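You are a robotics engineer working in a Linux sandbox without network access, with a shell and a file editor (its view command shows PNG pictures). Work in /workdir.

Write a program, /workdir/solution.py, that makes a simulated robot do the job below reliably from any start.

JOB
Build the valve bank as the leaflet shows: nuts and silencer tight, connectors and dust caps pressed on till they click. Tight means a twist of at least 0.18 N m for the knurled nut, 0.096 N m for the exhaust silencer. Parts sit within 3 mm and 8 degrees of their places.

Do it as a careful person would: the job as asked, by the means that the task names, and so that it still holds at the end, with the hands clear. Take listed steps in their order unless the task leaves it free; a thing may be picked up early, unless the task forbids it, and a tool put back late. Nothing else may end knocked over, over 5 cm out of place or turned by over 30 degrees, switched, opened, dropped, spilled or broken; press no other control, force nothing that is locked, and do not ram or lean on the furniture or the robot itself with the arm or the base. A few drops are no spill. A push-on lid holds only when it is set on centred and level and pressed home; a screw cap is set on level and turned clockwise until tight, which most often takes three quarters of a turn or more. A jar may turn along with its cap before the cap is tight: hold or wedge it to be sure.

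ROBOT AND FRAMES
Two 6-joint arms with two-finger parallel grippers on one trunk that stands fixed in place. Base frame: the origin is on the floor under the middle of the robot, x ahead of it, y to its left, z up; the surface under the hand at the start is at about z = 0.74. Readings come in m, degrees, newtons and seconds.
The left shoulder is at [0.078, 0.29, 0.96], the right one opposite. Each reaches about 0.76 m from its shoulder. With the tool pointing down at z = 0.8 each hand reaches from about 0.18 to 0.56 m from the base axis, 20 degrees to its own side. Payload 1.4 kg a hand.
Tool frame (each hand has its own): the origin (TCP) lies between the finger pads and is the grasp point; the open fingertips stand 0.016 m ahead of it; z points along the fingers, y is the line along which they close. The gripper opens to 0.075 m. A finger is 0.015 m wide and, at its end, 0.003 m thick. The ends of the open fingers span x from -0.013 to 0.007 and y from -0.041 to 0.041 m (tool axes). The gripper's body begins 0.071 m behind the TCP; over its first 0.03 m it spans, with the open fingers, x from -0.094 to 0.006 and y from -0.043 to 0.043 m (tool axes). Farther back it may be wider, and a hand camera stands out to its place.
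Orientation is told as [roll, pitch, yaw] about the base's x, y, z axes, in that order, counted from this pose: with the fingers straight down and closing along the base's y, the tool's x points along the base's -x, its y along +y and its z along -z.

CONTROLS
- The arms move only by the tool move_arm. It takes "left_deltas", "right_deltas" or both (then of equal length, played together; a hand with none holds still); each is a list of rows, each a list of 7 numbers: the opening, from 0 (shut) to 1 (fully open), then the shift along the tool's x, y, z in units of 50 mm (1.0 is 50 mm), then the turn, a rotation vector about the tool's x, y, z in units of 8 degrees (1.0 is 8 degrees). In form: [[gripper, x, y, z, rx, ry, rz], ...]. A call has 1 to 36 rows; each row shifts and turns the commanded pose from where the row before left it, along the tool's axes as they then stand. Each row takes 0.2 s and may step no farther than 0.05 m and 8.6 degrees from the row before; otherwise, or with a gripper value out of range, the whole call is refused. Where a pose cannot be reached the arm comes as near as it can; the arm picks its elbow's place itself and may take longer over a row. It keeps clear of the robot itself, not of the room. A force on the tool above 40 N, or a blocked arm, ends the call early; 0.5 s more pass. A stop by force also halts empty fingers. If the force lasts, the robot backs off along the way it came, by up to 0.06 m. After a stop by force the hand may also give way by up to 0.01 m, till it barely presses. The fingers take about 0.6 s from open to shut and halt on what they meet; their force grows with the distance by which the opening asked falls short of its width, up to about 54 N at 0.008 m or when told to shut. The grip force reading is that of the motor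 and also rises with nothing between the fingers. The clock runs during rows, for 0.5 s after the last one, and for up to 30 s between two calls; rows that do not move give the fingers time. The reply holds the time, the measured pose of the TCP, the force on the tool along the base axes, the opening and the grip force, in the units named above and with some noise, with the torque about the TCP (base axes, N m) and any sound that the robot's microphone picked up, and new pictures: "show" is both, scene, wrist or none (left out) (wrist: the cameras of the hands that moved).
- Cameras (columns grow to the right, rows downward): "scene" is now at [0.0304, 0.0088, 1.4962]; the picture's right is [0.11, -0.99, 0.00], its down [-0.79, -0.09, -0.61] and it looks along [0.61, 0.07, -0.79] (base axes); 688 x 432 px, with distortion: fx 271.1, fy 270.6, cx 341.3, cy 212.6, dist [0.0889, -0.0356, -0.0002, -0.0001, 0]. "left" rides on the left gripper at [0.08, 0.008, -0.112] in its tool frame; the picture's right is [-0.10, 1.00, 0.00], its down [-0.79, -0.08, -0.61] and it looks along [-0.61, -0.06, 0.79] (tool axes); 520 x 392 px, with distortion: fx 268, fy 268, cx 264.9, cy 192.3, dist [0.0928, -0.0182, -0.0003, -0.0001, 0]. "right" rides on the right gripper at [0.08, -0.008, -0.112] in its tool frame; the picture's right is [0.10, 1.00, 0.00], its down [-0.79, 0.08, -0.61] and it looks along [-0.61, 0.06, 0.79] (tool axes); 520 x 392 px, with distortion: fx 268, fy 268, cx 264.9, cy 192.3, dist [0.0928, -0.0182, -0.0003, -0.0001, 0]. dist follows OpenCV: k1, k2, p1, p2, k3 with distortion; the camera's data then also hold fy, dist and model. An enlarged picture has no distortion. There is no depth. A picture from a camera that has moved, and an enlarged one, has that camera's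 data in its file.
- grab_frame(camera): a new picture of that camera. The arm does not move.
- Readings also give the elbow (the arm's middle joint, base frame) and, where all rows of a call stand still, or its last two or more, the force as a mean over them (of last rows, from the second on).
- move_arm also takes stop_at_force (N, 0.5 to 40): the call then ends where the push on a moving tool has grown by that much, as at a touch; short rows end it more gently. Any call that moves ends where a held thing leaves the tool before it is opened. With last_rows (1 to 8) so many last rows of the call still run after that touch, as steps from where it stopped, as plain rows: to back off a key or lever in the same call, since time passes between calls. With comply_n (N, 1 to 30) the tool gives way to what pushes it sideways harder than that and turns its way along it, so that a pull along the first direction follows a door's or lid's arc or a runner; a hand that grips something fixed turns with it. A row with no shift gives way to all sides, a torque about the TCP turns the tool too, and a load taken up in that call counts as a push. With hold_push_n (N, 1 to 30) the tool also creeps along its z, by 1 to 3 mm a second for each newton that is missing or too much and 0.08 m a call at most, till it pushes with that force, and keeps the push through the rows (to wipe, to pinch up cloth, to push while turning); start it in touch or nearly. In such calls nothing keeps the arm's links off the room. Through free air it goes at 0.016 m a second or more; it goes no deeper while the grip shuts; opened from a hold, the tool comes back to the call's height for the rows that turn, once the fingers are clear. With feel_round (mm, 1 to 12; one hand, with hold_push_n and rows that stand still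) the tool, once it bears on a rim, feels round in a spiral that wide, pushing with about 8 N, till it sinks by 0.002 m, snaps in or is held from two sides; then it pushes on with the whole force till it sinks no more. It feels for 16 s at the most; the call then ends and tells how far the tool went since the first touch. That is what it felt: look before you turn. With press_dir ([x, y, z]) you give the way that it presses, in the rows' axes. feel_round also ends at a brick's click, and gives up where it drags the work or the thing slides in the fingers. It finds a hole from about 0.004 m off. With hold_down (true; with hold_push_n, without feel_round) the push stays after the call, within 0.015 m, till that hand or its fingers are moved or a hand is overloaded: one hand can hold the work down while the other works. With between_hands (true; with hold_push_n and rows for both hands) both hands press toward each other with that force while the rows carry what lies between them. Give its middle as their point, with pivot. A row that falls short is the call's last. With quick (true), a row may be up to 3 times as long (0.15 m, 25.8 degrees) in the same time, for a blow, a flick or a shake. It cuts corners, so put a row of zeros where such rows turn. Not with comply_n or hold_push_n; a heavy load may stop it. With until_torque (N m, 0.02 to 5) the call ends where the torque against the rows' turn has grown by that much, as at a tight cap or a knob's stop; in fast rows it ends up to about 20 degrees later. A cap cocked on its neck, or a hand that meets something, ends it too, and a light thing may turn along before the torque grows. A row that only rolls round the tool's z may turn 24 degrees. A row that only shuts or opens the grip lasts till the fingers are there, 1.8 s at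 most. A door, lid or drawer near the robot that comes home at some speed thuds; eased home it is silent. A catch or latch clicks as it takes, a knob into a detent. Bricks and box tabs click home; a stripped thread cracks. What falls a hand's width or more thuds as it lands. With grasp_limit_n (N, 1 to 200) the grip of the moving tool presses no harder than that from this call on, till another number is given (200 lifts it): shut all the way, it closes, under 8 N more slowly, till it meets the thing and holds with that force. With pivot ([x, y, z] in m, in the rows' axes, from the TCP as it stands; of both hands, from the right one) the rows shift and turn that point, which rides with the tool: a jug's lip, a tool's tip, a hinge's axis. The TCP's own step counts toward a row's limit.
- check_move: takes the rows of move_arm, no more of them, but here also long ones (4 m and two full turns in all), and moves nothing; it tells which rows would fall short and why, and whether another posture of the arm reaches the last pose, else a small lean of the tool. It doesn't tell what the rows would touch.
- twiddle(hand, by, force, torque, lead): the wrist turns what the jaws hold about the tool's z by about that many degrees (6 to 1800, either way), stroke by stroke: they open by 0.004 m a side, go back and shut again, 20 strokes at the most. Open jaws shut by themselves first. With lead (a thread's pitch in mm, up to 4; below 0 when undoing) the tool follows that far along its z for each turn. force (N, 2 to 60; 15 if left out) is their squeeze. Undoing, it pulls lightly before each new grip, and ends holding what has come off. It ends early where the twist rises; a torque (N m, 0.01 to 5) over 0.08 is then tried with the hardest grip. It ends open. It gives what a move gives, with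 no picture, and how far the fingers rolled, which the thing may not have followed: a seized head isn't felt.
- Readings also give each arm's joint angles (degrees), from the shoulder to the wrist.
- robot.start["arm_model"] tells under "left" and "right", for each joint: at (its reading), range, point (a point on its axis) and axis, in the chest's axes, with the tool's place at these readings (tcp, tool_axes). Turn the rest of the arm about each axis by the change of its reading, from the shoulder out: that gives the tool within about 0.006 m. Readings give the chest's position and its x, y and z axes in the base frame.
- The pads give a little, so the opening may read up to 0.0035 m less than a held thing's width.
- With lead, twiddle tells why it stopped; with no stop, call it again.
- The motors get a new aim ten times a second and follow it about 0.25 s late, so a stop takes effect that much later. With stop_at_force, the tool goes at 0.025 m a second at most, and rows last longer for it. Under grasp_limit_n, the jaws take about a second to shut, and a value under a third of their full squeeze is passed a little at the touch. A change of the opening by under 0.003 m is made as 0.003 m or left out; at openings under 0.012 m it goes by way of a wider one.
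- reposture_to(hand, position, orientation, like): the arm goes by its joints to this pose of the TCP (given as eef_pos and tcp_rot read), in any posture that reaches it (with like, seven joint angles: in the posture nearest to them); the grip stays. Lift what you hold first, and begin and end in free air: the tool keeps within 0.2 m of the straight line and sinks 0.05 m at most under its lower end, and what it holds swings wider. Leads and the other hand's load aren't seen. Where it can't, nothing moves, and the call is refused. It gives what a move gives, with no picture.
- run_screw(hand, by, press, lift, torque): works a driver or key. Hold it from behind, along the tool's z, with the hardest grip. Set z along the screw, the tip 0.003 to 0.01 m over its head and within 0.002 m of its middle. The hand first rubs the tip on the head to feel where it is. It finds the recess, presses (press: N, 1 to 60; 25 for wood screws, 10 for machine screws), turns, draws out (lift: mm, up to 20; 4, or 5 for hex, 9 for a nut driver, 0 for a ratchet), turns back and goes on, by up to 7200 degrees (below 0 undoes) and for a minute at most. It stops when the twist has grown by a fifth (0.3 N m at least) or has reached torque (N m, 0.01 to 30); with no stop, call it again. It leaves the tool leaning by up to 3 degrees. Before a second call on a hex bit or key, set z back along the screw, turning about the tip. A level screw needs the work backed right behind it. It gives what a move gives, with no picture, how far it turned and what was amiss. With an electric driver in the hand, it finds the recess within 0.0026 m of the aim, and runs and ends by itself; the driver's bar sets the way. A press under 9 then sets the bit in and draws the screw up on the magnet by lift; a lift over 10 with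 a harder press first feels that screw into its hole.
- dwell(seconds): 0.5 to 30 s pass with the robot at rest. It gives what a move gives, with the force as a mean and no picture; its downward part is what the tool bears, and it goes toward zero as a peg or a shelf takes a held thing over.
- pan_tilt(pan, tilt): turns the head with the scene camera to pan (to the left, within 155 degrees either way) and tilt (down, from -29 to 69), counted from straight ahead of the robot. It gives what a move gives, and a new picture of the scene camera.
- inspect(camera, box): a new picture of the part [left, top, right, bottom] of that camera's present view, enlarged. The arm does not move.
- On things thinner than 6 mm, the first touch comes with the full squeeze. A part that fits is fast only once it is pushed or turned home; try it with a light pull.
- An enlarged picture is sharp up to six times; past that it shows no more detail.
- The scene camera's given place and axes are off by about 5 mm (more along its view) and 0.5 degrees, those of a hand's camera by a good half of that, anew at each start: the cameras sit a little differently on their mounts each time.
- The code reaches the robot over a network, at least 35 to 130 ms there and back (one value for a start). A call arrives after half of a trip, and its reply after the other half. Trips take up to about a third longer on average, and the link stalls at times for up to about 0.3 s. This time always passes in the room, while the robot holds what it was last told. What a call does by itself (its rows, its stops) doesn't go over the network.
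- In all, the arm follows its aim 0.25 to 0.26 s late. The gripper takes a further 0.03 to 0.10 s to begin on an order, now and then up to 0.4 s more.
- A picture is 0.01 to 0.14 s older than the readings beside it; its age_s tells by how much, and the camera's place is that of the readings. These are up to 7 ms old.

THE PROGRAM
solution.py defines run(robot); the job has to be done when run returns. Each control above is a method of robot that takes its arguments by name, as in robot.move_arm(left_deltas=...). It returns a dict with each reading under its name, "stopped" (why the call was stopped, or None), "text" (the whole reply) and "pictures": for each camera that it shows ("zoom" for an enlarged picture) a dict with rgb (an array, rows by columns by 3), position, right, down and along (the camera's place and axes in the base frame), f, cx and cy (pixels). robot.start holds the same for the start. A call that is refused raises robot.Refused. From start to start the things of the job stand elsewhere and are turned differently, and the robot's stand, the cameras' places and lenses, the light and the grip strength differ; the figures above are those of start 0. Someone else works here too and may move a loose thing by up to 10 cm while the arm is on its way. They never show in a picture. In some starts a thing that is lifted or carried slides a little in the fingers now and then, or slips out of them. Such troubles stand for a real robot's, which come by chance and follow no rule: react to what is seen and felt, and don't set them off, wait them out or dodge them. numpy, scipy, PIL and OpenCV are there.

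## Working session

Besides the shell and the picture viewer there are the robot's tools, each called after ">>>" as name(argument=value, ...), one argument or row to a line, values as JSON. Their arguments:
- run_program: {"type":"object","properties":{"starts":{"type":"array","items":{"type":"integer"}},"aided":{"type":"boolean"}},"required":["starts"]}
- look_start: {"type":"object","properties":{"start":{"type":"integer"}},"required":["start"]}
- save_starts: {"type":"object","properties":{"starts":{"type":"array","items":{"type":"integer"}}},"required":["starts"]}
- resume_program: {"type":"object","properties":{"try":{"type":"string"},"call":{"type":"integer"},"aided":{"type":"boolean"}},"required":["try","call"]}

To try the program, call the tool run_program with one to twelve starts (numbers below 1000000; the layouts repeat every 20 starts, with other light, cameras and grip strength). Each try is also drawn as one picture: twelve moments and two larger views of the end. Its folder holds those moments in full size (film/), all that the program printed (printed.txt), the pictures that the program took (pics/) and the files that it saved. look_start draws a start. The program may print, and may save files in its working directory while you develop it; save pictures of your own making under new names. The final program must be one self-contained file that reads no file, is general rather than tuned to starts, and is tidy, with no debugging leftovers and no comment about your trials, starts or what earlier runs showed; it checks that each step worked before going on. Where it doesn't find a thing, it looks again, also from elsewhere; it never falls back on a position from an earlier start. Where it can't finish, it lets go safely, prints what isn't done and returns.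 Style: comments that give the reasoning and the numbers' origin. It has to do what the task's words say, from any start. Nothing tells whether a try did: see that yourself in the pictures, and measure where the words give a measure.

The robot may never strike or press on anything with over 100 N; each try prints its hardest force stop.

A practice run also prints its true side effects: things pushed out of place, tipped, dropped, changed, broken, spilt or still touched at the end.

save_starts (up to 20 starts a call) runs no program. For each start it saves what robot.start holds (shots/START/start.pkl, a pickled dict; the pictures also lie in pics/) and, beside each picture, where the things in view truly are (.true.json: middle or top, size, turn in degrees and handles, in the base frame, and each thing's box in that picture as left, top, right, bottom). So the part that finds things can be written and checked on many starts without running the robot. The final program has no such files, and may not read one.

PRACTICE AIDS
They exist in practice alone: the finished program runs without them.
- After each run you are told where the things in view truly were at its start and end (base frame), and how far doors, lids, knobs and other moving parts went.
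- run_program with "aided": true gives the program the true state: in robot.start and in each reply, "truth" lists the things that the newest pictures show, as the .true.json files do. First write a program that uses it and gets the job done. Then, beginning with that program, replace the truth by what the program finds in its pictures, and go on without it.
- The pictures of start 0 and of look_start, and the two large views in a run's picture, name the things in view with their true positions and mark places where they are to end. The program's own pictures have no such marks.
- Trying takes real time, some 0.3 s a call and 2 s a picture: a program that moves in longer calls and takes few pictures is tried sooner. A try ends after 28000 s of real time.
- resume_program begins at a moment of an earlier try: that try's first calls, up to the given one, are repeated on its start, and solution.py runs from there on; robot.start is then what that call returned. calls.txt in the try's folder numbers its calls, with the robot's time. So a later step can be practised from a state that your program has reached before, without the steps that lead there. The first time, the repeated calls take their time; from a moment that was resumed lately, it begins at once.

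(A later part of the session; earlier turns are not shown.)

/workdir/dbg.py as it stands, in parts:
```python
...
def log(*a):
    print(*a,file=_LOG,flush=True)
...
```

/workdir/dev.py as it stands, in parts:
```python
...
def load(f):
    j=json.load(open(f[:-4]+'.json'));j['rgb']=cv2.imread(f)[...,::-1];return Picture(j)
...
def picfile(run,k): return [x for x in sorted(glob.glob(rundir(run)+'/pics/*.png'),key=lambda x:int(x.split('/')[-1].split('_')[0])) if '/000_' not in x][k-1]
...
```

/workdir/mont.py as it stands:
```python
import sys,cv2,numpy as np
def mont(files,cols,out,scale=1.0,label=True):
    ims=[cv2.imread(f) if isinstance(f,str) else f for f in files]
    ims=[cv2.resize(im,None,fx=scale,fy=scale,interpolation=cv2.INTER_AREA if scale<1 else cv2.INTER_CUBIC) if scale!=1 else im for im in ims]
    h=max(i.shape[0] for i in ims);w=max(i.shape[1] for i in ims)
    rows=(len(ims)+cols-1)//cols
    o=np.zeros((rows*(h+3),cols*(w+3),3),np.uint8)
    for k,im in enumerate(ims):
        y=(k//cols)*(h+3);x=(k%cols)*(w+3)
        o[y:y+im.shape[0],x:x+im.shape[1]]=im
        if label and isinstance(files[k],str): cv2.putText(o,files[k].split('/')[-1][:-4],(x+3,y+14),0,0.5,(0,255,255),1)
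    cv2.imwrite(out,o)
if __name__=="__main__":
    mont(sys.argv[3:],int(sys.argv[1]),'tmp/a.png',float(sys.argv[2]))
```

```bash
cd /workdir; for s in 113 114; do echo "#### $s"; grep -E "====|MISHAP|PRACTICE|examine|regrasp|set down" runs/024_start$s/log.txt | cut -c1-150 | head -75; done
```

```text
#### 113
==== left spacer [0] 0.0
PRACTICE DROP left spacer lean 38 [369.52 320.42 864.19]
MISHAP [34] left spacer practice drop
==== middle spacer [85] 132.8
==== right spacer [119] 174.6
  examine p43 spacer [379.5  304.87 745.  ] 0.92 437 [379.55 305.19 748.63] up [0. 0. 1.] yaw 0
PRACTICE DROP right spacer lean 55 [352.04 306.45 832.89]
MISHAP [134] right spacer practice drop
  examine p55 spacer [342.03 303.91 745.  ] 0.62 402 [335.2  306.3  743.68] up [ 0.25 -0.01  0.97] yaw 0
  examine p56 spacer [342.03 303.91 745.  ] 0.49 437 [335.23 306.44 743.36] up [ 0.26 -0.04  0.97] yaw 1
  examine p57 spacer [342.03 303.91 745.  ] 0.84 437 [334.23 306.57 746.72] up [ 0.33 -0.02  0.94] yaw -1
  regrasp 4.3 w 28 fingers [ 0.43 -0.25 -0.87]
  set down 0.1 lean 1 [341.16  59.02 757.78] [ 0.13 -0.11 -0.98]
  examine p62 spacer [339.86  59.7  745.  ] 0.75 437 [339.23  59.94 741.04] up [-0.   -0.01  1.  ] yaw -0
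==== left coil [240] 372.8
PRACTICE DROP left coil lean 44 [510.97 351.31 852.89]
MISHAP [255] left coil practice drop
  examine p89 black coil [551.08 336.33 745.  ] 0.73 660 [534.23 338.81 788.67] up [-0.01  0.   -1.  ] yaw -174
  regrasp 36.7 w 68 fingers [ 0.15  0.48 -0.87]
MISHAP [283] left coil the black coil lies askew in the fingers
  set down 34.4 lean 104 [330.28  48.44 772.62] [ 0.47  0.55 -0.69]
  examine p100 black coil [374.58  51.49 745.  ] 0.48 857 [341.15  31.23 757.34] up [ 0.02 -1.   -0.03] yaw -39
  examine p101 black coil [374.58  51.49 745.  ] 0.39 739 [340.46  31.21 757.79] up [-0. -1.  0.] yaw -37
  examine p102 black coil [374.58  51.49 745.  ] 0.48 793 [366.32  65.52 756.27] up [0.02 1.   0.01] yaw -36
  examine p103 black coil [329.39  62.62 745.  ] 0.46 528 [321.87  76.19 762.68] up [1.   0.02 0.03] yaw 142
  examine p104 black coil [329.39  62.62 745.  ] 0.51 887 [363.72  66.09 760.78] up [ 0.02 -1.   -0.01] yaw 142
  examine p105 black coil [329.39  62.62 745.  ] 0.35 695 [366.31  70.28 762.65] up [ 0.01 -1.   -0.03] yaw 144
  examine p106 black coil [549.03 334.12 745.  ] 0.3 316 [544.75 289.34 793.39] up [-0.18  0.02 -0.98] yaw -88
  examine p107 black coil [549.03 334.12 745.  ] 0.14 265 [528.55 277.22 756.73] up [ 0.03 -0.99 -0.16] yaw -11
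  examine p108 black coil [549.03 334.12 745.  ] 0.32 321 [522.25 309.53 816.95] up [-0.97 -0.24  0.06] yaw -17
  examine p109 black coil [532.79 364.41 745.  ] 0.15 306 [536.94 399.68 814.29] up [-0.95  0.3   0.13] yaw -11
  examine p110 black coil [532.79 364.41 745.  ] 0.45 353 [522.22 381.08 779.08] up [ 0.85 -0.01  0.52] yaw -94
  examine p111 black coil [532.79 364.41 745.  ] 0.41 620 [548.98 387.76 791.41] up [ 0.13 -0.13 -0.98] yaw 173
MISHAP [328] left coil no black coil is found
  examine p118 black coil [374.56  51.41 745.  ] 0.55 653 [354.12  52.53 779.97] up [ 0.02  0.06 -1.  ] yaw -89
  examine p119 black coil [374.56  51.41 745.  ] 0.4 738 [340.75  31.56 757.85] up [-0. -1.  0.] yaw -37
  examine p120 black coil [374.56  51.41 745.  ] 0.44 792 [366.01  65.29 756.29] up [0.02 1.   0.01] yaw -35
  examine p121 black coil [329.39  62.62 745.  ] 0.45 528 [321.89  75.68 762.39] up [1.   0.01 0.03] yaw 142
  examine p122 black coil [329.39  62.62 745.  ] 0.51 887 [364.13  66.16 760.97] up [ 0.02 -1.   -0.01] yaw 142
  examine p123 black coil [329.39  62.62 745.  ] 0.41 697 [365.91  68.54 760.71] up [ 0.03 -1.   -0.03] yaw 142
  examine p124 black coil [549.03 334.12 745.  ] 0.3 316 [542.97 289.17 794.99] up [-0.17 -0.03 -0.98] yaw -120
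  examine p125 black coil [549.03 334.12 745.  ] 0.12 290 [546.75 296.06 785.17] up [-0.09  0.14 -0.99] yaw -22
  examine p126 black coil [549.03 334.12 745.  ] 0.24 230 [562.68 310.14 807.66] up [-0.98  0.19  0.11] yaw -142
  examine p127 black coil [532.79 364.41 745.  ] 0.18 312 [539.16 398.98 815.38] up [-0.95  0.3   0.1 ] yaw -14
  examine p128 black coil [532.79 364.41 745.  ] 0.48 353 [517.86 381.25 781.19] up [ 0.86 -0.04  0.51] yaw -91
  examine p129 black coil [532.79 364.41 745.  ] 0.45 672 [549.92 387.41 790.89] up [ 0.12 -0.09 -0.99] yaw 158
MISHAP [363] left coil no black coil is found
  examine p136 black coil [358.56  44.86 745.  ] 0.49 603 [326.96  42.07 781.81] up [-0.98  0.17  0.05] yaw 63
  examine p137 black coil [358.56  44.86 745.  ] 0.62 816 [365.36  65.75 757.33] up [ 0.03 -1.    0.02] yaw 142
  regrasp 7.9 w 68 fingers [ 0.38  0.52 -0.77]
  set down 4.6 lean 1 [322.05  -2.3  766.93] [ 0.5  -0.58 -0.64]
  examine p142 black coil [330.74 -11.47 745.  ] 0.71 910 [342.64  -1.99 740.15] up [0.02 0.01 1.  ] yaw -141
==== middle coil [444] 904.9
==== right coil [481] 947.3
PRACTICE DROP right coil lean 47 [478.91 231.43 868.14]
MISHAP [501] right coil practice drop
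  examine p170 green coil [462.83 205.27 745.  ] 0.82 852 [452.78 191.48 748.  ] up [ 0. -0.  1.] yaw 55
==== left seal ring [559] 1067.7
==== middle seal ring [592] 1104.6
PRACTICE DROP middle seal ring lean 46 [432.24 297.06 841.63]
MISHAP [605] middle seal ring practice drop
==== right seal ring [657] 1201.1
  examine p206 seal ring [369.99 261.82 745.  ] 0.87 411 [369.16 259.03 759.37] up [-0.01 -1.   -0.  ] yaw 110
  regrasp 9.0 w 25 fingers [ 0.68  0.23 -0.69]
  set down 6.9 lean 6 [335.42  54.55 757.03] [ 0.4   0.47 -0.79]
  examine p211 seal ring [340.13  60.22 745.  ] 0.8 395 [339.17  60.5  740.48] up [-0. -0.  1.] yaw -0
==== left nut [720] 1293.8
PRACTICE DROP left nut lean 42 [ 469.82 -392.67  864.73]
MISHAP [733] left nut practice drop
MISHAP [761] left nut the nut is not seen on its thread
==== middle nut [984] 1739.5
==== right nut [1173] 2057.6
  examine p297 nut [ 482.93 -374.66  745.  ] 0.8 417 [ 482.29 -376.99  748.98] up [-0.01 -0.01  1.  ] yaw -0
PRACTICE DROP right nut lean 52 [ 452.12 -396.83  865.94]
MISHAP [1195] right nut practice drop
#### 114
==== left spacer [0] 0.0
PRACTICE DROP left spacer lean 50 [339.04 212.85 859.64]
MISHAP [36] left spacer practice drop
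==== middle spacer [88] 138.6
==== right spacer [124] 179.2
  examine p43 spacer [360.  214.3 745. ] 0.85 439 [360.04 213.83 747.89] up [ 0. -0.  1.] yaw -0
PRACTICE DROP right spacer lean 55 [343.56 240.98 838.31]
MISHAP [139] right spacer practice drop
  examine p55 spacer [323.18 244.91 745.  ] 0.7 440 [326.19 247.05 740.38] up [0. 0. 1.] yaw 0
==== left coil [188] 293.6
PRACTICE DROP left coil lean 59 [490.51 317.11 863.87]
MISHAP [208] left coil practice drop
  examine p75 black coil [536.4  356.96 745.  ] 0.31 526 [556.84 381.14 795.71] up [-0.03  0.16 -0.99] yaw 154
  examine p76 black coil [536.4  356.96 745.  ] 0.25 434 [499.8  338.2  778.19] up [-0.12 -0.15 -0.98] yaw 164
  examine p77 black coil [536.4  356.96 745.  ] 0.27 589 [528.47 362.91 789.87] up [ 0.17 -0.09 -0.98] yaw 138
  examine p78 black coil [491.37 326.71 745.  ] 0.77 532 [490.66 310.66 799.11] up [-1.    0.01  0.01] yaw 91
  regrasp 2.3 w 36 fingers [-0.   -0.64 -0.77]
  set down 1.6 lean 6 [325.32  72.71 776.47] [ 0.63 -0.54 -0.56]
  examine p83 black coil [338.94  60.79 745.  ] 0.69 537 [320.76  74.58 781.72] up [-0. -0. -1.] yaw 68
  regrasp 26.1 w 36 fingers [ 0.54 -0.48 -0.69]
  set down 24.5 lean 90 [346.99  68.15 794.4 ] [-0.45 -0.53 -0.72]
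  examine p88 black coil [339.65  59.05 745.  ] 0.73 531 [328.86  43.15 791.4 ] up [-1.    0.01 -0.  ] yaw 50
  regrasp 2.3 w 36 fingers [-0.42 -0.49 -0.77]
  set down 0.9 lean 4 [324.32  73.82 772.64] [ 0.61 -0.53 -0.59]
  examine p93 black coil [341.64  60.39 745.  ] 0.63 537 [327.39  71.22 781.34] up [-0.01  0.   -1.  ] yaw 149
  regrasp 26.1 w 36 fingers [ 0.55 -0.47 -0.69]
  set down 24.6 lean 91 [348.36  70.22 794.67] [-0.44 -0.51 -0.74]
  examine p98 black coil [339.64  59.7  745.  ] 0.74 533 [325.36  40.84 791.31] up [-1.  0. -0.] yaw 49
  regrasp 2.3 w 36 fingers [-0.42 -0.49 -0.77]
  set down 0.0 lean 1 [326.8   71.3  770.87] [ 0.58 -0.5  -0.64]
  examine p103 black coil [343.12  57.04 745.  ] 0.63 537 [327.88  68.39 781.07] up [-0.01  0.   -1.  ] yaw 147
  regrasp 26.1 w 36 fingers [ 0.54 -0.47 -0.69]
  set down 24.5 lean 90 [332.37  51.07 792.94] [ 0.45  0.53 -0.72]
  examine p108 black coil [341.02  59.3  745.  ] 0.69 540 [352.87  72.21 790.4 ] up [-1.   -0.01  0.01] yaw -131
MISHAP [373] left coil the black coil won't stand up
  examine p115 black coil [357.95  54.71 745.  ] 0.5 567 [326.07  41.24 791.14] up [-1.    0.01 -0.01] yaw 50
  examine p116 black coil [357.95  54.71 745.  ] 0.74 756 [353.97  73.02 790.89] up [-1.   -0.    0.01] yaw -131
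  regrasp 2.3 w 36 fingers [ 0.42  0.49 -0.77]
  set down 0.0 lean 1 [326.37  71.78 770.17] [ 0.58 -0.5  -0.64]
  examine p121 black coil [340.35  60.06 745.  ] 0.62 537 [326.47  70.57 780.43] up [-0.01 -0.   -1.  ] yaw 131
  regrasp 26.1 w 36 fingers [ 0.55 -0.47 -0.69]
  set down 24.5 lean 89 [331.95  50.62 792.88] [ 0.45  0.53 -0.72]
  examine p126 black coil [340.11  59.8  745.  ] 0.7 533 [352.65  74.04 790.69] up [-1.   -0.    0.01] yaw -130
  regrasp 2.3 w 36 fingers [ 0.42  0.49 -0.77]
  set down 0.0 lean 0 [326.69  71.76 770.65] [ 0.58 -0.5  -0.64]
  examine p131 black coil [341.24  59.16 745.  ] 0.63 537 [327.18  69.6  780.78] up [-0.01  0.   -1.  ] yaw 154
  regrasp 26.1 w 36 fingers [ 0.54 -0.47 -0.69]
  set down 24.5 lean 90 [332.5   51.43 792.97] [ 0.45  0.53 -0.72]
  examine p136 black coil [340.76  60.31 745.  ] 0.68 537 [353.91  74.53 790.18] up [-1.   -0.01  0.01] yaw -131
  regrasp 2.3 w 36 fingers [ 0.42  0.49 -0.77]
  set down 1.2 lean 5 [324.98  72.77 775.69] [ 0.63 -0.54 -0.56]
  examine p141 black coil [340.82  59.15 745.  ] 0.75 536 [321.8   75.31 781.14] up [-0.  0. -1.] yaw 147
  regrasp 26.1 w 36 fingers [ 0.54 -0.47 -0.69]
  set down 24.5 lean 90 [332.97  51.72 792.9 ] [ 0.45  0.53 -0.72]
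  examine p146 black coil [341.59  59.65 745.  ] 0.69 531 [353.61  73.23 790.35] up [-1.   -0.    0.01] yaw -131
MISHAP [529] left coil the black coil won't stand up
  examine p153 black coil [358.8   55.97 745.  ] 0.67 526 [353.95  72.85 790.82] up [-1.   -0.01  0.01] yaw -132
  regrasp 2.3 w 36 fingers [ 0.42  0.48 -0.77]
  set down 0.0 lean 1 [326.44  72.34 770.49] [ 0.58 -0.5  -0.64]
  examine p158 black coil [340.09  59.84 745.  ] 0.63 845 [325.82  70.79 739.69] up [0. 0. 1.] yaw -40
==== middle coil [606] 1074.0
==== right coil [646] 1117.8
PRACTICE DROP right coil lean 39 [478.94 215.72 902.16]
MISHAP [659] right coil practice drop
  examine p186 green coil [446.46 280.15 745.  ] 0.29 670 [432.11 281.32 786.22] up [ 0.05 -0.14 -0.99] yaw 20
  examine p187 green coil [446.46 280.15 745.  ] 0.47 590 [419.69 262.68 787.63] up [-0.04  0.01 -1.  ] yaw -179
  examine p188 green coil [446.46 280.15 745.  ] 0.27 575 [412.57 267.85 794.22] up [-0.01  0.08 -1.  ] yaw -8
  examine p189 green coil [401.63 254.08 745.  ] 0.74 946 [423.74 244.45 765.62] up [ 1.    0.   -0.01] yaw -30
  regrasp 6.1 w 36 fingers [ 0.63 -0.35 -0.69]
  set down 4.6 lean 2 [340.58  60.49 770.89] [ 0.45  0.53 -0.72]
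  examine p194 green coil [339.25  60.25 745.  ] 0.74 857 [349.02  72.59 739.8 ] up [0.01 0.   1.  ] yaw -130
==== left seal ring [741] 1295.4
==== middle seal ring [776] 1333.3
PRACTICE DROP middle seal ring lean 46 [441.61 329.96 863.62]
MISHAP [794] middle seal ring practice drop
```

```bash
cd /workdir; awk '/==== right nut/{f=1} f{print}' runs/024_start113/log.txt | grep -v "renew" | cut -c1-150 | head -90
```

```text
==== right nut [1173] 2057.6
  examine p297 nut [ 482.93 -374.66  745.  ] 0.8 417 [ 482.29 -376.99  748.98] up [-0.01 -0.01  1.  ] yaw -0
choose 7.1 right [ 482. -377.] tilt 15 yaw -10
  part p298 0.83 446 [ 0.15 -1.02 -0.49 -0.   -0.08  0.  ]
  part p299 0.9 453 [ 0.01 -0.02  0.07 -0.02 -0.21  0.  ]
  settle [0.55 0.69 0.63]
  load p300 0.96 338 [-0.12 -0.72 -0.79 -0.2  -0.01  0.  ] w 24.6
PRACTICE DROP right nut lean 52 [ 452.12 -396.83  865.94]
   [1194] heard: thud
MISHAP [1195] right nut practice drop
  bank p301 True 0.71 2849 [ 0.18 -0.14 -0.24  0.05 -0.03 -0.04]
  fitted p302 right nut 0.42 332 [ -0.6    0.88 -12.51] slide 2.7 lean 3.7 yaw 30.0
survey p308 [505.32  -4.09 778.  ] 8 nut [ 448. -473.] -0;
  examine p309 nut [ 448.34 -472.53  745.  ] 0.81 421 [ 450.14 -481.93  741.73] up [-0.01 -0.01  1.  ] yaw -1
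choose 7.7 right [ 450. -482.] tilt 20 yaw -21
  part p310 0.85 453 [ 0.12 -0.1  -0.27 -0.33 -0.23  0.01]
  part p311 0.88 457 [ 0.17  0.13 -0.16  0.01 -0.19  0.  ]
  settle [-0.64  0.69  0.45]
  load p312 0.98 323 [ 0.22 -0.44 -0.03  0.01 -0.1   0.  ] w 24.4
  bank p313 True 0.73 2742 [-0.51  1.06  0.05  0.02  0.02  0.06]
  bank p314 True 0.74 2689 [-0.14  0.21  0.06 -0.    0.02  0.04]
  load p315 0.96 323 [-0.02 -0.02  0.02  0.    0.01 -0.  ] w 24.4
    z22.2 push 0.0 [-1.05  0.   22.71] [0. 0.] [ 0.   0.4 -0.5]
    z15.4 push 0.0 [ 0.32  0.07 16.75] [ 0.68 -0.  ] [ 0.  -0.4  0.1]
    z13.9 push 0.0 [-0.02 -1.15 14.4 ] [ 0.47 -0.05] [1.7 0.4 0.6]
    z13.9 push 0.0 [-0.26 -1.07 14.29] [0.49 0.7 ] [ 0.9  0.1 -0.5]
    z13.9 push 0.0 [-0.44 -1.08 13.74] [0.66 1.39] [-1.4 -0.9  0.3]
    z12.4 push 0.0 [ 0.1  -0.69 12.99] [0.94 2.1 ] [-0.9  0.2  0.3]
    z10.9 push 0.0 [ 0.33 -0.65 11.81] [0.88 2.55] [-0.9 -1.2  0. ]
    z9.4 push 0.0 [ 0.54  0.2  11.93] [0.67 2.97] [-0.4 -1.2  0.8]
    z7.9 push 0.0 [ 0.64  0.29 12.07] [0.31 2.84] [ 1.6 -0.6  1.5]
    z7.1 push 0.0 [ 0.7   0.29 12.14] [-0.1   2.65] [1.7 0.4 3.8]
    z7.1 push 0.7 [ 0.9   0.34 12.16] [-0.56  2.46] [2.  0.7 3.3]
    z7.1 push 1.4 [ 1.18  0.35 11.85] [-1.15  2.24] [-4.9 -2.9  1.4]
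    z6.9 push 0.7 [ 1.32  0.26 11.96] [-1.91  2.01] [0.6 0.8 3.6]
    z6.9 push 1.4 [ 1.42  0.5  12.09] [-2.77  1.84] [2.5 0.4 3.9]
    z7.1 push 2.1 [ 1.67  0.59 12.2 ] [-3.69  1.52] [2.9 1.1 4.6]
    wiggle 4
    z7.1 push 2.1 [ 1.23  1.08 12.33] [-4.78  1.13] [-4.8 -3.5 -0.1]
    z7.3 push 2.1 [-0.26  1.17 11.1 ] [-5.58  0.43] [0.1 0.2 0.8]
    z7.3 push 1.4 [-0.55  0.95  9.55] [-5.41 -0.33] [0.1 0.  0.7]
    z-1.2 push 0.7 [-0.39  0.99  1.77] [-5.05 -0.95] [1.6 0.4 0.7]
  stroke 15 70 -70
     -70 [-0.74 -1.62 -0.  ] raw 0.06 twist -0.02 [-4.5 -2.2  0.1] w 24.4 False
  bank p316 True 0.61 1892 [ 0.22 -0.11  0.77  0.05  0.22  0.09]
  fitted p317 right nut 0.87 454 [ 0.59 -0.16 -0.46] slide 1.4 lean 0.4 yaw -70.1
  settle [-0.32  0.99 -1.31]
     55 [-1.18 -0.84 -3.59] raw 0.03 twist -0.05 [1.1 1.3 2. ] w 24.7 False
     40 [-0.97 -0.69 -3.8 ] raw 0.07 twist -0.01 [2.6 0.7 2.6] w 24.7 False
     25 [-0.89 -0.15 -4.01] raw 0.04 twist -0.04 [2.  0.5 2.4] w 24.7 False
     10 [-0.6   0.54 -4.53] raw 0.05 twist -0.03 [-0.4  0.2  2.2] w 24.7 False
     -5 [-0.63  0.94 -4.61] raw 0.04 twist -0.04 [0.4 0.5 1.7] w 24.7 False
     -20 [ 0.07  0.48 -4.77] raw 0.09 twist 0.01 [0.  0.3 2. ] w 24.7 False
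     -35 [-0.11  0.88 -4.83] raw 0.02 twist -0.06 [-1.  -0.8  2.6] w 24.7 False
     -50 [-0.27  0.38 -4.68] raw 0.11 twist 0.03 [-6.6 -2.9 -0.4] w 24.7 False
     -65 [-0.27  0.96 -4.5 ] raw 0.04 twist -0.04 [-2.6 -2.3  2.1] w 24.7 False
     -70 [-0.58  0.06 -4.63] raw 0.04 twist -0.04 [-7.1 -3.7 -0.3] w 24.7 False
  bank p318 True 0.64 1834 [ 0.09 -0.23  0.02  0.01  0.08 -0.09]
  fitted p319 right nut 0.87 456 [ 0.52 -0.15 -0.38] slide 1.1 lean 0.3 yaw -70.2
  settle [-0.62  0.07 -1.62]
     55 [1.67 0.43 1.12] raw -0.01 twist -0.09 [9.7 4.8 3. ] w 25.0 False
     40 [1.46 0.1  1.04] raw 0.01 twist -0.07 [9.2 4.  2.8] w 25.0 False
     25 [1.26 0.37 0.39] raw 0.06 twist -0.02 [3.5 1.4 2.9] w 25.0 False
     10 [1.45 0.55 0.1 ] raw 0.07 twist -0.01 [-1.2 -1.1  1.8] w 25.0 False
     -5 [ 1.22  0.57 -0.24] raw 0.05 twist -0.03 [-2.5 -1.6  1.3] w 25.0 False
     -20 [1.59 0.29 0.08] raw 0.05 twist -0.03 [4.8 2.1 3.9] w 25.0 False
     -35 [ 1.19 -0.48  0.06] raw 0.06 twist -0.02 [2.  0.7 2.8] w 25.0 False
     -50 [ 0.54 -0.91 -0.21] raw 0.05 twist -0.03 [-4.3 -3.2  0.3] w 25.0 False
     -65 [-0.29 -1.43 -0.39] raw 0.04 twist -0.04 [-9.2 -6.1  0.3] w 25.0 False
     -70 [-0.02 -1.41 -0.08] raw 0.02 twist -0.06 [-3.3 -2.7  1.2] w 25.0 False
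  bank p320 True 0.64 1851 [-0.2   0.26  0.08  0.01  0.08  0.  ]
  fitted p321 right nut 0.86 455 [ 0.27 -0.08 -0.33] slide 1.2 lean 0.2 yaw -70.2
  settle [-0.02  0.43 -0.69]
     55 [0.59 1.24 0.46] raw 0.02 twist -0.06 [1.4 0.8 1.7] w 25.0 False
     40 [0.69 1.32 0.52] raw 0.04 twist -0.04 [3.8 1.2 1.6] w 25.0 False
     25 [1.   0.93 0.06] raw 0.08 twist -0.00 [ 0.3 -0.8  1.7] w 25.0 False
     10 [ 0.83  0.4  -0.12] raw 0.07 twist -0.01 [-2.8 -1.9  0.9] w 25.0 False
     -5 [ 0.68  0.37 -0.28] raw 0.05 twist -0.03 [-3.3 -1.4  0.2] w 25.0 False
     -20 [ 0.85 -0.19 -0.18] raw 0.04 twist -0.04 [-3.9 -1.7 -0.8] w 25.0 False
     -35 [ 0.53 -0.77 -0.2 ] raw 0.03 twist -0.05 [-3.8 -2.   1.1] w 25.0 False
     -50 [ 0.55 -0.38  0.37] raw 0.07 twist -0.01 [7.3 3.4 3.8] w 25.0 False
     -65 [-0.49 -0.95 -0.35] raw 0.06 twist -0.02 [-1.8 -1.6  0.6] w 25.0 False
     -70 [-0.68 -1.41 -0.3 ] raw 0.05 twist -0.03 [-4.  -2.4  0.9] w 25.0 False
  bank p322 True 0.63 1831 [ 0.06 -0.2   0.18 -0.01  0.06 -0.03]
  fitted p323 right nut 0.89 456 [-0.04  0.01 -0.25] slide 0.9 lean 0.1 yaw -70.2
  settle [-0.51 -0.01 -1.09]
     55 [-0.37  0.27 -1.28] raw 0.09 twist 0.01 [4.  2.2 1.4] w 24.4 False
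     40 [-0.13  0.64 -1.68] raw 0.04 twist -0.04 [-1.4 -0.5  0.2] w 24.4 False
     25 [ 0.59  0.52 -1.68] raw 0.02 twist -0.06 [2.3 2.3 3.1] w 24.4 False
     10 [ 0.37  0.53 -2.48] raw 0.08 twist -0.00 [-9.2 -5.2  0.2] w 24.4 False
```

```bash
cd /workdir; for s in 113 114 116; do echo "### $s"; grep -B28 -A12 "MISHAP.*not seen on its thread" runs/024_start$s/log.txt | grep -v "renew" | cut -c1-150; done
```

```text
### 113
    z0.7 push 0.0 [0.47 0.11 3.09] [-0.19 -1.17] [2.5 1.5 0.8]
    z-1.4 push 0.0 [ 0.04 -0.32 -0.  ] [-0.29 -1.19] [5.8 3.  0.2]
  bank p218 True 0.72 2214 [ 0.3   0.52  0.3   0.02 -0.02 -0.02]
  fitted p219 right seal ring 0.91 388 [-0.01  0.1   0.48] slide -0.8 lean 1.3 yaw 0.0
==== left nut [720] 1293.8
choose 9.4 right [ 490. -408.] tilt 25 yaw -10
  part p220 0.83 458 [-0.39 -3.14  0.05 -0.22  0.07 -0.  ]
  part p221 0.88 449 [-0.14 -0.52 -0.05 -0.18  0.07 -0.  ]
  settle [-0.7   0.23 -0.83]
  load p222 0.96 320 [ 0.91 -0.22  1.21 -0.18 -0.17  0.  ] w 24.6
PRACTICE DROP left nut lean 42 [ 469.82 -392.67  864.73]
   [732] heard: thud
MISHAP [733] left nut practice drop
  bank p223 True 0.75 1181 [-0.09  0.48 -0.94 -0.26 -0.14  0.13]
  fitted p224 left nut 0.63 176 [  0.13  -0.19 -13.42] slide -0.3 lean 1.9 yaw 30.0
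  settle [-0.09 -0.45 -1.18]
  stroke 40 100 -20
  bank p225 True 0.69 774 [ 0.21  0.05 -0.76 -0.38  0.14 -0.18]
  fitted p226 left nut 0.62 138 [ -0.2   -0.05 -13.06] slide -0.4 lean 0.6 yaw 0.1
  settle [0.17 0.23 1.36]
     85 [  0.54   0.67 -14.4 ] raw 0.17 twist 0.09 [3.9 1.2 2.9] w 35.7 False
     70 [  1.4    3.63 -12.07] raw 0.52 twist 0.44 [7.1 3.6 1.1] w 36.7 False
  bank p227 True 0.55 1062 [ 0.76 -1.04  0.03 -0.13 -0.27  0.14]
  fitted p228 left nut 0.53 135 [  0.52  -0.15 -13.38] slide -0.3 lean 1.1 yaw 69.8
MISHAP [761] left nut the nut is not seen on its thread
  bank p229 True 0.57 1136 [-0.   -0.42 -0.56 -0.16 -0.02  0.11]
  fitted p230 left nut 0.54 292 [  0.06  -0.08 -13.48] slide 1.2 lean 3.0 yaw 30.0
survey p236 [505.32  -4.09 778.  ] 10 nut [ 483. -375.] -0;
choose 9.9 right [ 516. -340.] tilt 30 yaw -10
  part p237 0.84 455 [-0.24 -2.43 -0.18 -0.21  0.07  0.  ]
  part p238 0.92 438 [-0.05 -0.26  0.05 -0.14  0.01 -0.  ]
  settle [-0.78 -0.36 -0.2 ]
  load p239 0.94 327 [-0.06  0.57 -0.4  -0.04  0.08  0.  ] w 24.6
  bank p240 True 0.59 1254 [-0.46  0.74 -0.26 -0.07 -0.1   0.07]
  bank p241 True 0.57 1267 [-0.25  0.27  0.11 -0.01 -0.03  0.01]
### 114
calibrate right [ 3.62 -0.74 -1.61  0.01  0.18 -0.11]
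  bank p242 True 0.74 2434 [-0.47 -6.12 -3.43  0.37  3.64 -0.31]
  bank p243 True 0.69 2215 [-1.23 -2.01 -0.46 -0.45  0.29 -0.02]
  bank p244 True 0.68 2893 [ 0.02 -0.27  1.13  0.29 -0.06  0.02]
  board p245 0.6 1772 [ 0.22  0.08  1.06  0.16 -0.13 -0.02]
  board p246 0.61 1441 [ 1.89  0.43  0.6   0.29 -0.26  0.01]
  part p247 0.85 458 [-2.7  -1.96 -0.02 -0.09  0.1  -0.  ]
  part p248 0.86 445 [-0.02  0.18  0.02 -0.07  0.03 -0.  ]
  settle [-0.88  0.19 -0.32]
  load p249 0.96 324 [ 0.02 -0.18  0.56 -0.2   0.    0.  ] w 24.6
PRACTICE DROP left nut lean 54 [ 408.1  -308.77  889.15]
   [912] heard: thud
MISHAP [913] left nut practice drop
  bank p250 True 0.73 1333 [-0.65 -0.47 -0.47 -0.37 -0.04  0.  ]
  fitted p251 left nut 0.56 294 [ -0.03   0.05 -13.4 ] slide 1.6 lean 0.8 yaw 30.0
  settle [ 0.12  0.7  -0.4 ]
  stroke 40 100 -20
  bank p252 True 0.63 861 [ 1.64 -1.33  1.41 -0.59  0.33 -0.27]
  fitted p253 left nut 0.61 266 [  0.18   0.04 -13.23] slide 0.5 lean 0.2 yaw -0.1
  settle [-0.53 -0.36  0.42]
     85 [ -0.94  -0.41 -13.41] raw 0.18 twist 0.10 [4.9 2.  1.9] w 35.6 False
     70 [ -0.07   3.48 -13.05] raw 0.42 twist 0.34 [4.5 1.6 1.5] w 36.1 False
  bank p254 True 0.51 1133 [ 1.55 -0.34  0.99 -0.22 -0.03 -0.06]
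  fitted p255 left nut 0.43 235 [ -4.58   1.12 -11.57] slide 0.7 lean 4.4 yaw 70.2
MISHAP [940] left nut the nut is not seen on its thread
  bank p256 True 0.57 1343 [-0.07  0.26  0.16 -0.11 -0.03  0.04]
  fitted p257 left nut 0.55 297 [  0.06  -0.09 -13.38] slide 1.7 lean 0.8 yaw 30.0
  settle [-0.19  0.56  0.95]
  stroke 40 100 -20
  bank p258 True 0.62 1053 [-0.22  0.33  0.17 -0.15 -0.    0.01]
  fitted p259 left nut 0.58 228 [  0.46  -0.15 -13.51] slide 0.4 lean 0.8 yaw 0.1
  settle [-0.25 -0.23 -0.9 ]
     65 [ 1.16  2.22 -9.14] raw 0.10 twist 0.02 [4.1 3.  3.2] w 22.1 True
     60 [ 0.94  2.44 -9.56] raw 0.08 twist 0.00 [5.  2.8 2.6] w 22.1 True
     55 [ 0.94  2.11 -9.81] raw 0.07 twist -0.01 [2.  1.  2.5] w 22.1 True
### 116
    z-1.4 push 0.0 [-0.02 -0.22  2.33] [-0.12 -0.41] [-0.1  1.   1. ]
    z-2.7 push 0.0 [ 0.34 -0.04  1.14] [-0.12 -0.37] [ 0.3 -0.4  0.9]
  bank p217 True 0.68 1734 [-0.07 -0.34  0.12 -0.01  0.01  0.  ]
  fitted p218 middle seal ring 0.92 398 [-0.02 -0.27 -0.25] slide 0.3 lean 1.3 yaw 0.0
==== left nut [558] 1031.9
choose 9.5 right [ 477. -258.] tilt 30 yaw 10
calibrate right [-3.11  4.    2.42 -0.32 -0.06  0.14]
  bank p221 True 0.73 1863 [ 3.74 -0.39 -2.69 -3.53  1.3   1.43]
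  bank p222 True 0.66 1861 [-0.75 -2.49  0.43 -0.41  0.03 -0.07]
  bank p223 True 0.66 2344 [ 0.51 -0.28  1.34  0.19 -0.08  0.15]
  board p224 0.6 1719 [ 0.1   0.11  0.84  0.13 -0.03  0.  ]
  board p225 0.6 1354 [ 1.2   0.42  0.1   0.24 -0.12  0.02]
  part p226 0.86 454 [-1.86 -1.45 -0.05 -0.01  0.05  0.  ]
  part p227 0.85 440 [-0.12 -0.04 -0.03 -0.    0.04  0.  ]
  settle [-0.56 -0.36  0.84]
  load p228 0.95 310 [ 0.61  0.27  0.25 -0.17 -0.08  0.  ] w 25.1
PRACTICE DROP left nut lean 45 [ 458.66 -276.21  872.03]
   [585] heard: thud
MISHAP [586] left nut practice drop
  bank p229 True 0.66 1188 [-2.41  1.05 -0.27 -0.4  -0.   -0.06]
  fitted p230 left nut 0.57 304 [  0.66  -1.11 -12.89] slide 3.6 lean 2.4 yaw 30.0
  settle [ 0.14  0.31 -1.12]
  stroke 40 100 -20
  bank p231 True 0.59 703 [ 0.92 -1.02 -0.3  -0.38 -0.09 -0.03]
  fitted p232 left nut 0.55 236 [  0.31   0.07 -13.5 ] slide 0.5 lean 1.1 yaw 90.0
MISHAP [602] left nut the nut is not seen on its thread
  bank p233 True 0.65 1161 [ 0.56 -1.24  0.05 -0.23 -0.09 -0.08]
  fitted p234 left nut 0.54 307 [  0.46  -0.71 -12.04] slide 2.8 lean 1.4 yaw 30.0
survey p240 [495.91  -6.35 778.  ] 13 seal ring [288. 163.] 0; nut [ 452. -264.] -0; silencer [ 609. -313.] 28; unknown thing [335. 303.] 0;
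choose 8.8 right [ 484. -329.] tilt 25 yaw -0
  part p241 0.83 458 [-1.38 -2.66 -0.14 -0.06  0.07  0.  ]
  part p242 0.9 451 [ 0.02  0.02  0.1  -0.06  0.04 -0.  ]
  settle [ 0.16 -0.46 -0.21]
  load p243 0.95 331 [-0.78  0.4  -0.19 -0.07  0.07  0.  ] w 24.9
  bank p244 True 0.65 1235 [ 0.13  0.07  0.08 -0.13 -0.05 -0.1 ]
  bank p245 True 0.67 1252 [ 0.25  0.06 -0.02 -0.06  0.01 -0.02]
```

```bash
cd /workdir; cat > t52.py <<'E'
from dev import *
import sys
L=[a.split(':') for a in sys.argv[2:]];c=int(sys.argv[1])
ims=[cv2.resize(cv2.imread(picfile(r,int(k))),(520,392)) for r,k in L]
ims=[(255*(i/255.)**.75).astype(np.uint8) for i in ims]
ims=[i if 'scene' in picfile(r,int(k)) or json.load(open(picfile(r,int(k))[:-4]+'.json'))['position'][2]>1.3 else i[::-1,::-1] for i,(r,k) in zip(ims,L)]
ims+=[0*ims[0]]*(-len(ims)%c)
cv2.imwrite('tmp/a.png',np.vstack([np.hstack(ims[i:i+c]) for i in range(0,len(ims),c)]))
E
python3 t52.py 3 024_start113:221 024_start113:299 024_start113:311 024_start113:222 024_start113:300 024_start113:312
```

```text
(no output)
```

View /workdir/tmp/a.png

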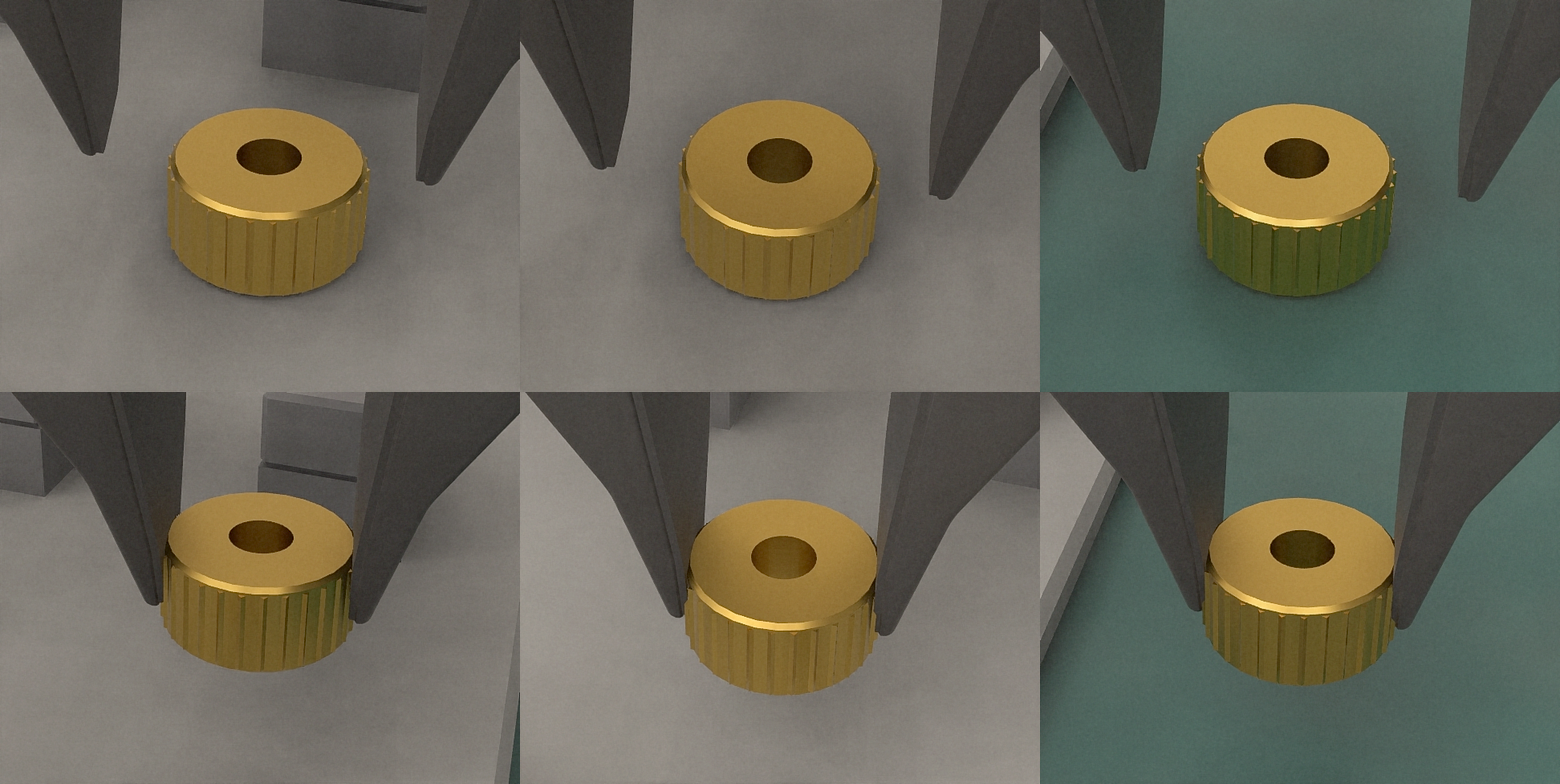

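```bash
cd /workdir; cat > t53.py <<'E'
import glob,re
for f in sorted(glob.glob('runs/02[1-4]*/log.txt')):
    L=open(f).read().split('\n');step=''
    for i,l in enumerate(L):
        if l.startswith('===='): step=l[5:18]
        if l.startswith('  stroke') and 'nut' in step:
            zs=[]
            j=i-1
            while L[j].startswith('    z') or L[j].startswith('    wig'):
                m=re.match(r'\s+z(\S+) push (\S+) \[(.*?)\]',L[j])
                if m: v=[float(x) for x in m[3].split()];zs.append('%s>%.1f'%(m[1],v[2]))
                j-=1
            if not zs: continue
            nxt=[re.search(r'\[(.*?)\]',x)[1].split()[2] for x in L[i:i+20] if x.startswith('  fitted')][:2]
            print(f[5:17],step,' '.join(zs[:4][::-1]),'|',nxt)
E
python3 t53.py; grep -E "choose|examine|====" runs/024_start114/log.txt | grep -A6 "right nut" | cut -c1-140
```

```text
021_start101 left nut [708 15.5>15.6 15.5>15.8 14.0>15.0 12.5>8.1 | ['7.53', '5.66']
021_start101 middle nut [9 12.7>12.4 11.2>12.3 9.7>11.3 8.2>7.6 | ['6.43', '4.94']
021_start101 right nut [11 11.7>12.1 10.2>11.0 8.7>9.7 -0.1>7.7 | ['6.93', '4.94']
021_start103 left nut [797 15.9>15.0 15.9>14.8 14.4>9.4 5.9>7.8 | ['7.52', '5.65']
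021_start103 middle nut [1 13.3>14.3 13.3>14.5 13.3>9.8 4.5>7.6 | ['7.22', '5.07']
021_start103 right nut [12 10.3>11.2 10.3>10.7 8.8>9.0 0.8>7.4 | ['6.87', '4.95']
022_start105 left nut [578 15.6>12.4 15.6>12.4 14.1>14.6 14.1>8.2 | ['7.36', '5.7']
022_start105 middle nut [7 11.9>13.7 10.4>11.6 8.9>9.7 0.2>7.3 | ['7.05', '3.94']
022_start105 right nut [95 11.0>12.2 9.5>11.2 8.0>11.1 6.5>8.1 | ['7.45', '5.38']
022_start106 left nut [607 12.3>13.8 10.8>10.8 9.3>10.2 7.8>7.7 | ['6.92', '5.29']
022_start106 middle nut [8 13.8>13.8 12.3>13.3 12.3>12.9 10.8>7.8 | ['6.85', '6.47']
022_start106 right nut [10 -1.7>8.1 | ['7.02']
022_start107 left nut [683 14.5>13.4 14.5>13.0 13.0>11.2 11.5>8.7 | ['7.15', '5.53']
022_start107 middle nut [8 11.0>11.9 9.5>10.9 8.0>9.6 -0.6>7.9 | ['6.9', '4.89']
022_start107 right nut [10 10.6>12.5 9.1>10.4 7.6>9.4 -0.9>7.9 | ['6.91', '4.42']
022_start108 left nut [634 12.5>13.8 11.0>10.2 9.5>9.6 0.9>7.6 | ['7.14', '5.46']
022_start108 middle nut [8 11.2>12.8 9.7>12.2 8.2>11.3 6.7>7.8 | ['7.01', '4.96']
022_start108 right nut [10 10.8>12.7 9.3>12.0 7.8>9.4 -0.5>7.8 | ['7.01', '5.01']
024_start113 left nut [720 12.7>12.1 11.2>10.6 9.7>9.2 9.7>7.0 | ['7.28']
024_start113 middle nut [9 16.6>18.7 13.8>11.5 12.3>9.5 3.9>7.1 | ['7.16', '5.12']
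024_start113 right nut [11 7.1>12.3 7.3>11.1 7.3>9.6 -1.2>1.8 | ['-0.46', '-0.38']
024_start114 middle nut [1 18.8>19.7 15.1>15.0 13.6>9.5 5.1>7.6 | ['6.95', '5.1']
024_start114 right nut [12 12.4>12.7 10.9>11.7 9.4>9.8 0.5>7.2 | ['6.89', '5.']
024_start115 left nut [677 14.2>10.6 14.2>12.2 12.7>13.3 12.7>8.6 | ['7.22', '5.53']
024_start115 middle nut [9 15.2>13.9 15.2>16.7 13.7>16.2 13.7>8.9 | ['7.18', '4.88']
024_start116 left nut [558 15.4>14.0 13.9>11.8 12.4>11.4 10.9>8.2 | ['7.27']
024_start116 middle nut [9 13.4>14.6 11.9>14.6 10.4>11.0 8.9>7.5 | ['7.27', '4.89']
==== right nut [1234] 2041.2
choose 7.0 right [ 459. -427.] tilt 15 yaw -20
  examine p319 nut [ 405.56 -324.98  745.  ] 0.76 420 [ 404.86 -327.81  748.52] up [-0.   -0.01  1.  ] yaw -0
choose 7.3 right [ 405. -328.] tilt 20 yaw -0
==== left connector [1435] 2380.6
choose 11.3 right [ 490. -274.] tilt 40 yaw 11
choose 12.6 right [ 504. -345.] tilt 45 yaw 11
```

```bash
cd /workdir; grep -E "examine|survey|regrasp|set down" runs/024_start115/log.txt | sed -n '/green coil/p' | grep -v "^survey p[0-9] " | head -8 | cut -c1-200; grep -E "examine|survey|MISHAP|PRACT" runs/024_start116/log.txt | sed -n '2,12p' | cut -c1-200; python3 t52.py 3 024_start114:78 024_start114:83 024_start114:88 024_start113:89 024_start113:100 024_start113:101 024_start113:103 024_start114:189 024_start114:187
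```

```text
  examine p103 green coil [535.72 196.8  745.  ] 0.38 591 [495.78 156.73 765.5 ] up [-0.11  0.99 -0.03] yaw 77
  examine p104 green coil [535.72 196.8  745.  ] 0.3 705 [549.26 170.48 763.74] up [-0.03  1.    0.02] yaw 177
  examine p105 green coil [535.72 196.8  745.  ] 0.47 659 [519.19 190.21 793.54] up [ 0.01  0.06 -1.  ] yaw 9
  examine p106 green coil [514.27 155.38 745.  ] 0.38 648 [495.46 151.41 762.86] up [-0.04  1.    0.06] yaw 85
  examine p107 green coil [514.27 155.38 745.  ] 0.45 786 [496.39 149.87 762.54] up [0.02 1.   0.  ] yaw 88
  examine p108 green coil [514.27 155.38 745.  ] 0.44 749 [499.41 176.36 758.64] up [ 0.99 -0.12  0.08] yaw -175
  examine p109 green coil [559.09 148.99 745.  ] 0.47 439 [526.85 150.62 774.66] up [ 0.09  0.23 -0.97] yaw -51
  examine p110 green coil [559.09 148.99 745.  ] 0.4 508 [526.07 151.43 774.32] up [ 0.04 -0.12 -0.99] yaw 56
PRACTICE DROP left spacer lean 51 [340.55 294.02 828.76]
MISHAP [35] left spacer practice drop
survey p26 [495.91  -6.35 778.  ] 19 unknown thing [337. 300.] 0;
  examine p43 spacer [337.31 300.39 745.  ] 0.47 443 [327.32 303.01 740.18] up [-0.1  -0.01  1.  ] yaw 0
  examine p44 spacer [337.31 300.39 745.  ] 0.48 438 [327.02 304.58 743.55] up [ 0.27 -0.07  0.96] yaw 1
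  examine p45 spacer [337.31 300.39 745.  ] 0.48 400 [326.31 299.45 738.72] up [ 0.16 -0.26  0.95] yaw -1
  examine p46 spacer [382.63 387.98 745.  ] 0.58 289 [389.95 426.69 769.67] up [-0.02 -0.93 -0.37] yaw 170
  examine p47 spacer [382.63 387.98 745.  ] 0.46 362 [359.41 385.43 752.7 ] up [-0.05 -1.    0.02] yaw 81
  examine p48 spacer [382.63 387.98 745.  ] 0.18 233 [339.55 387.52 749.89] up [ 0.14 -0.97 -0.2 ] yaw -143
  examine p49 spacer [368.23 317.76 745.  ] 0.06 212 [338.27 312.64 747.29] up [-0.15 -0.99 -0.09] yaw -15
  examine p50 spacer [368.23 317.76 745.  ] 0.22 192 [403.99 315.61 774.37] up [-0.18 -0.98  0.1 ] yaw -146
```

View /workdir/tmp/a.png

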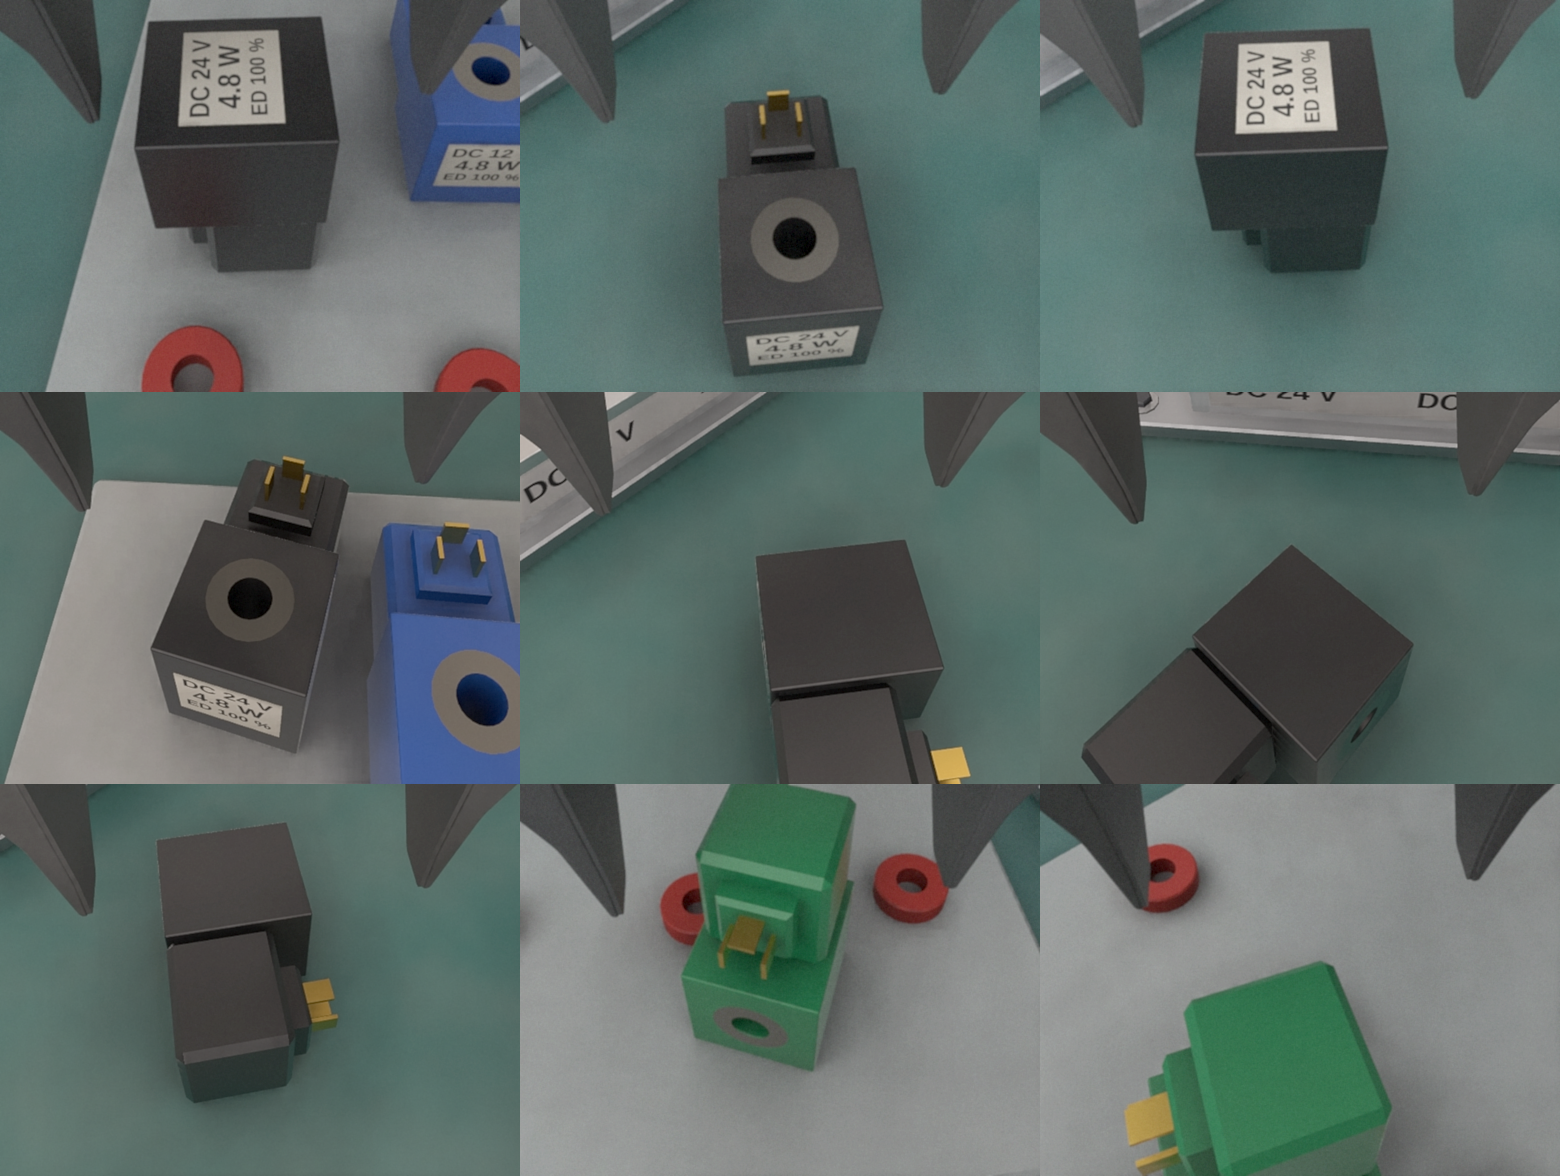

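```bash
cd /workdir; python3 t52.py 3 024_start115:103 024_start115:104 024_start115:107 024_start116:43 024_start116:44 024_start113:55; grep "survey" runs/024_start115/log.txt | sed -n 5p | cut -c1-250
```

```text
survey p102 [498.01  -8.85 778.  ] 16 unknown thing [514. 155.] 0; unknown thing [536. 197.] 0; unknown thing [559. 149.] 0;
```

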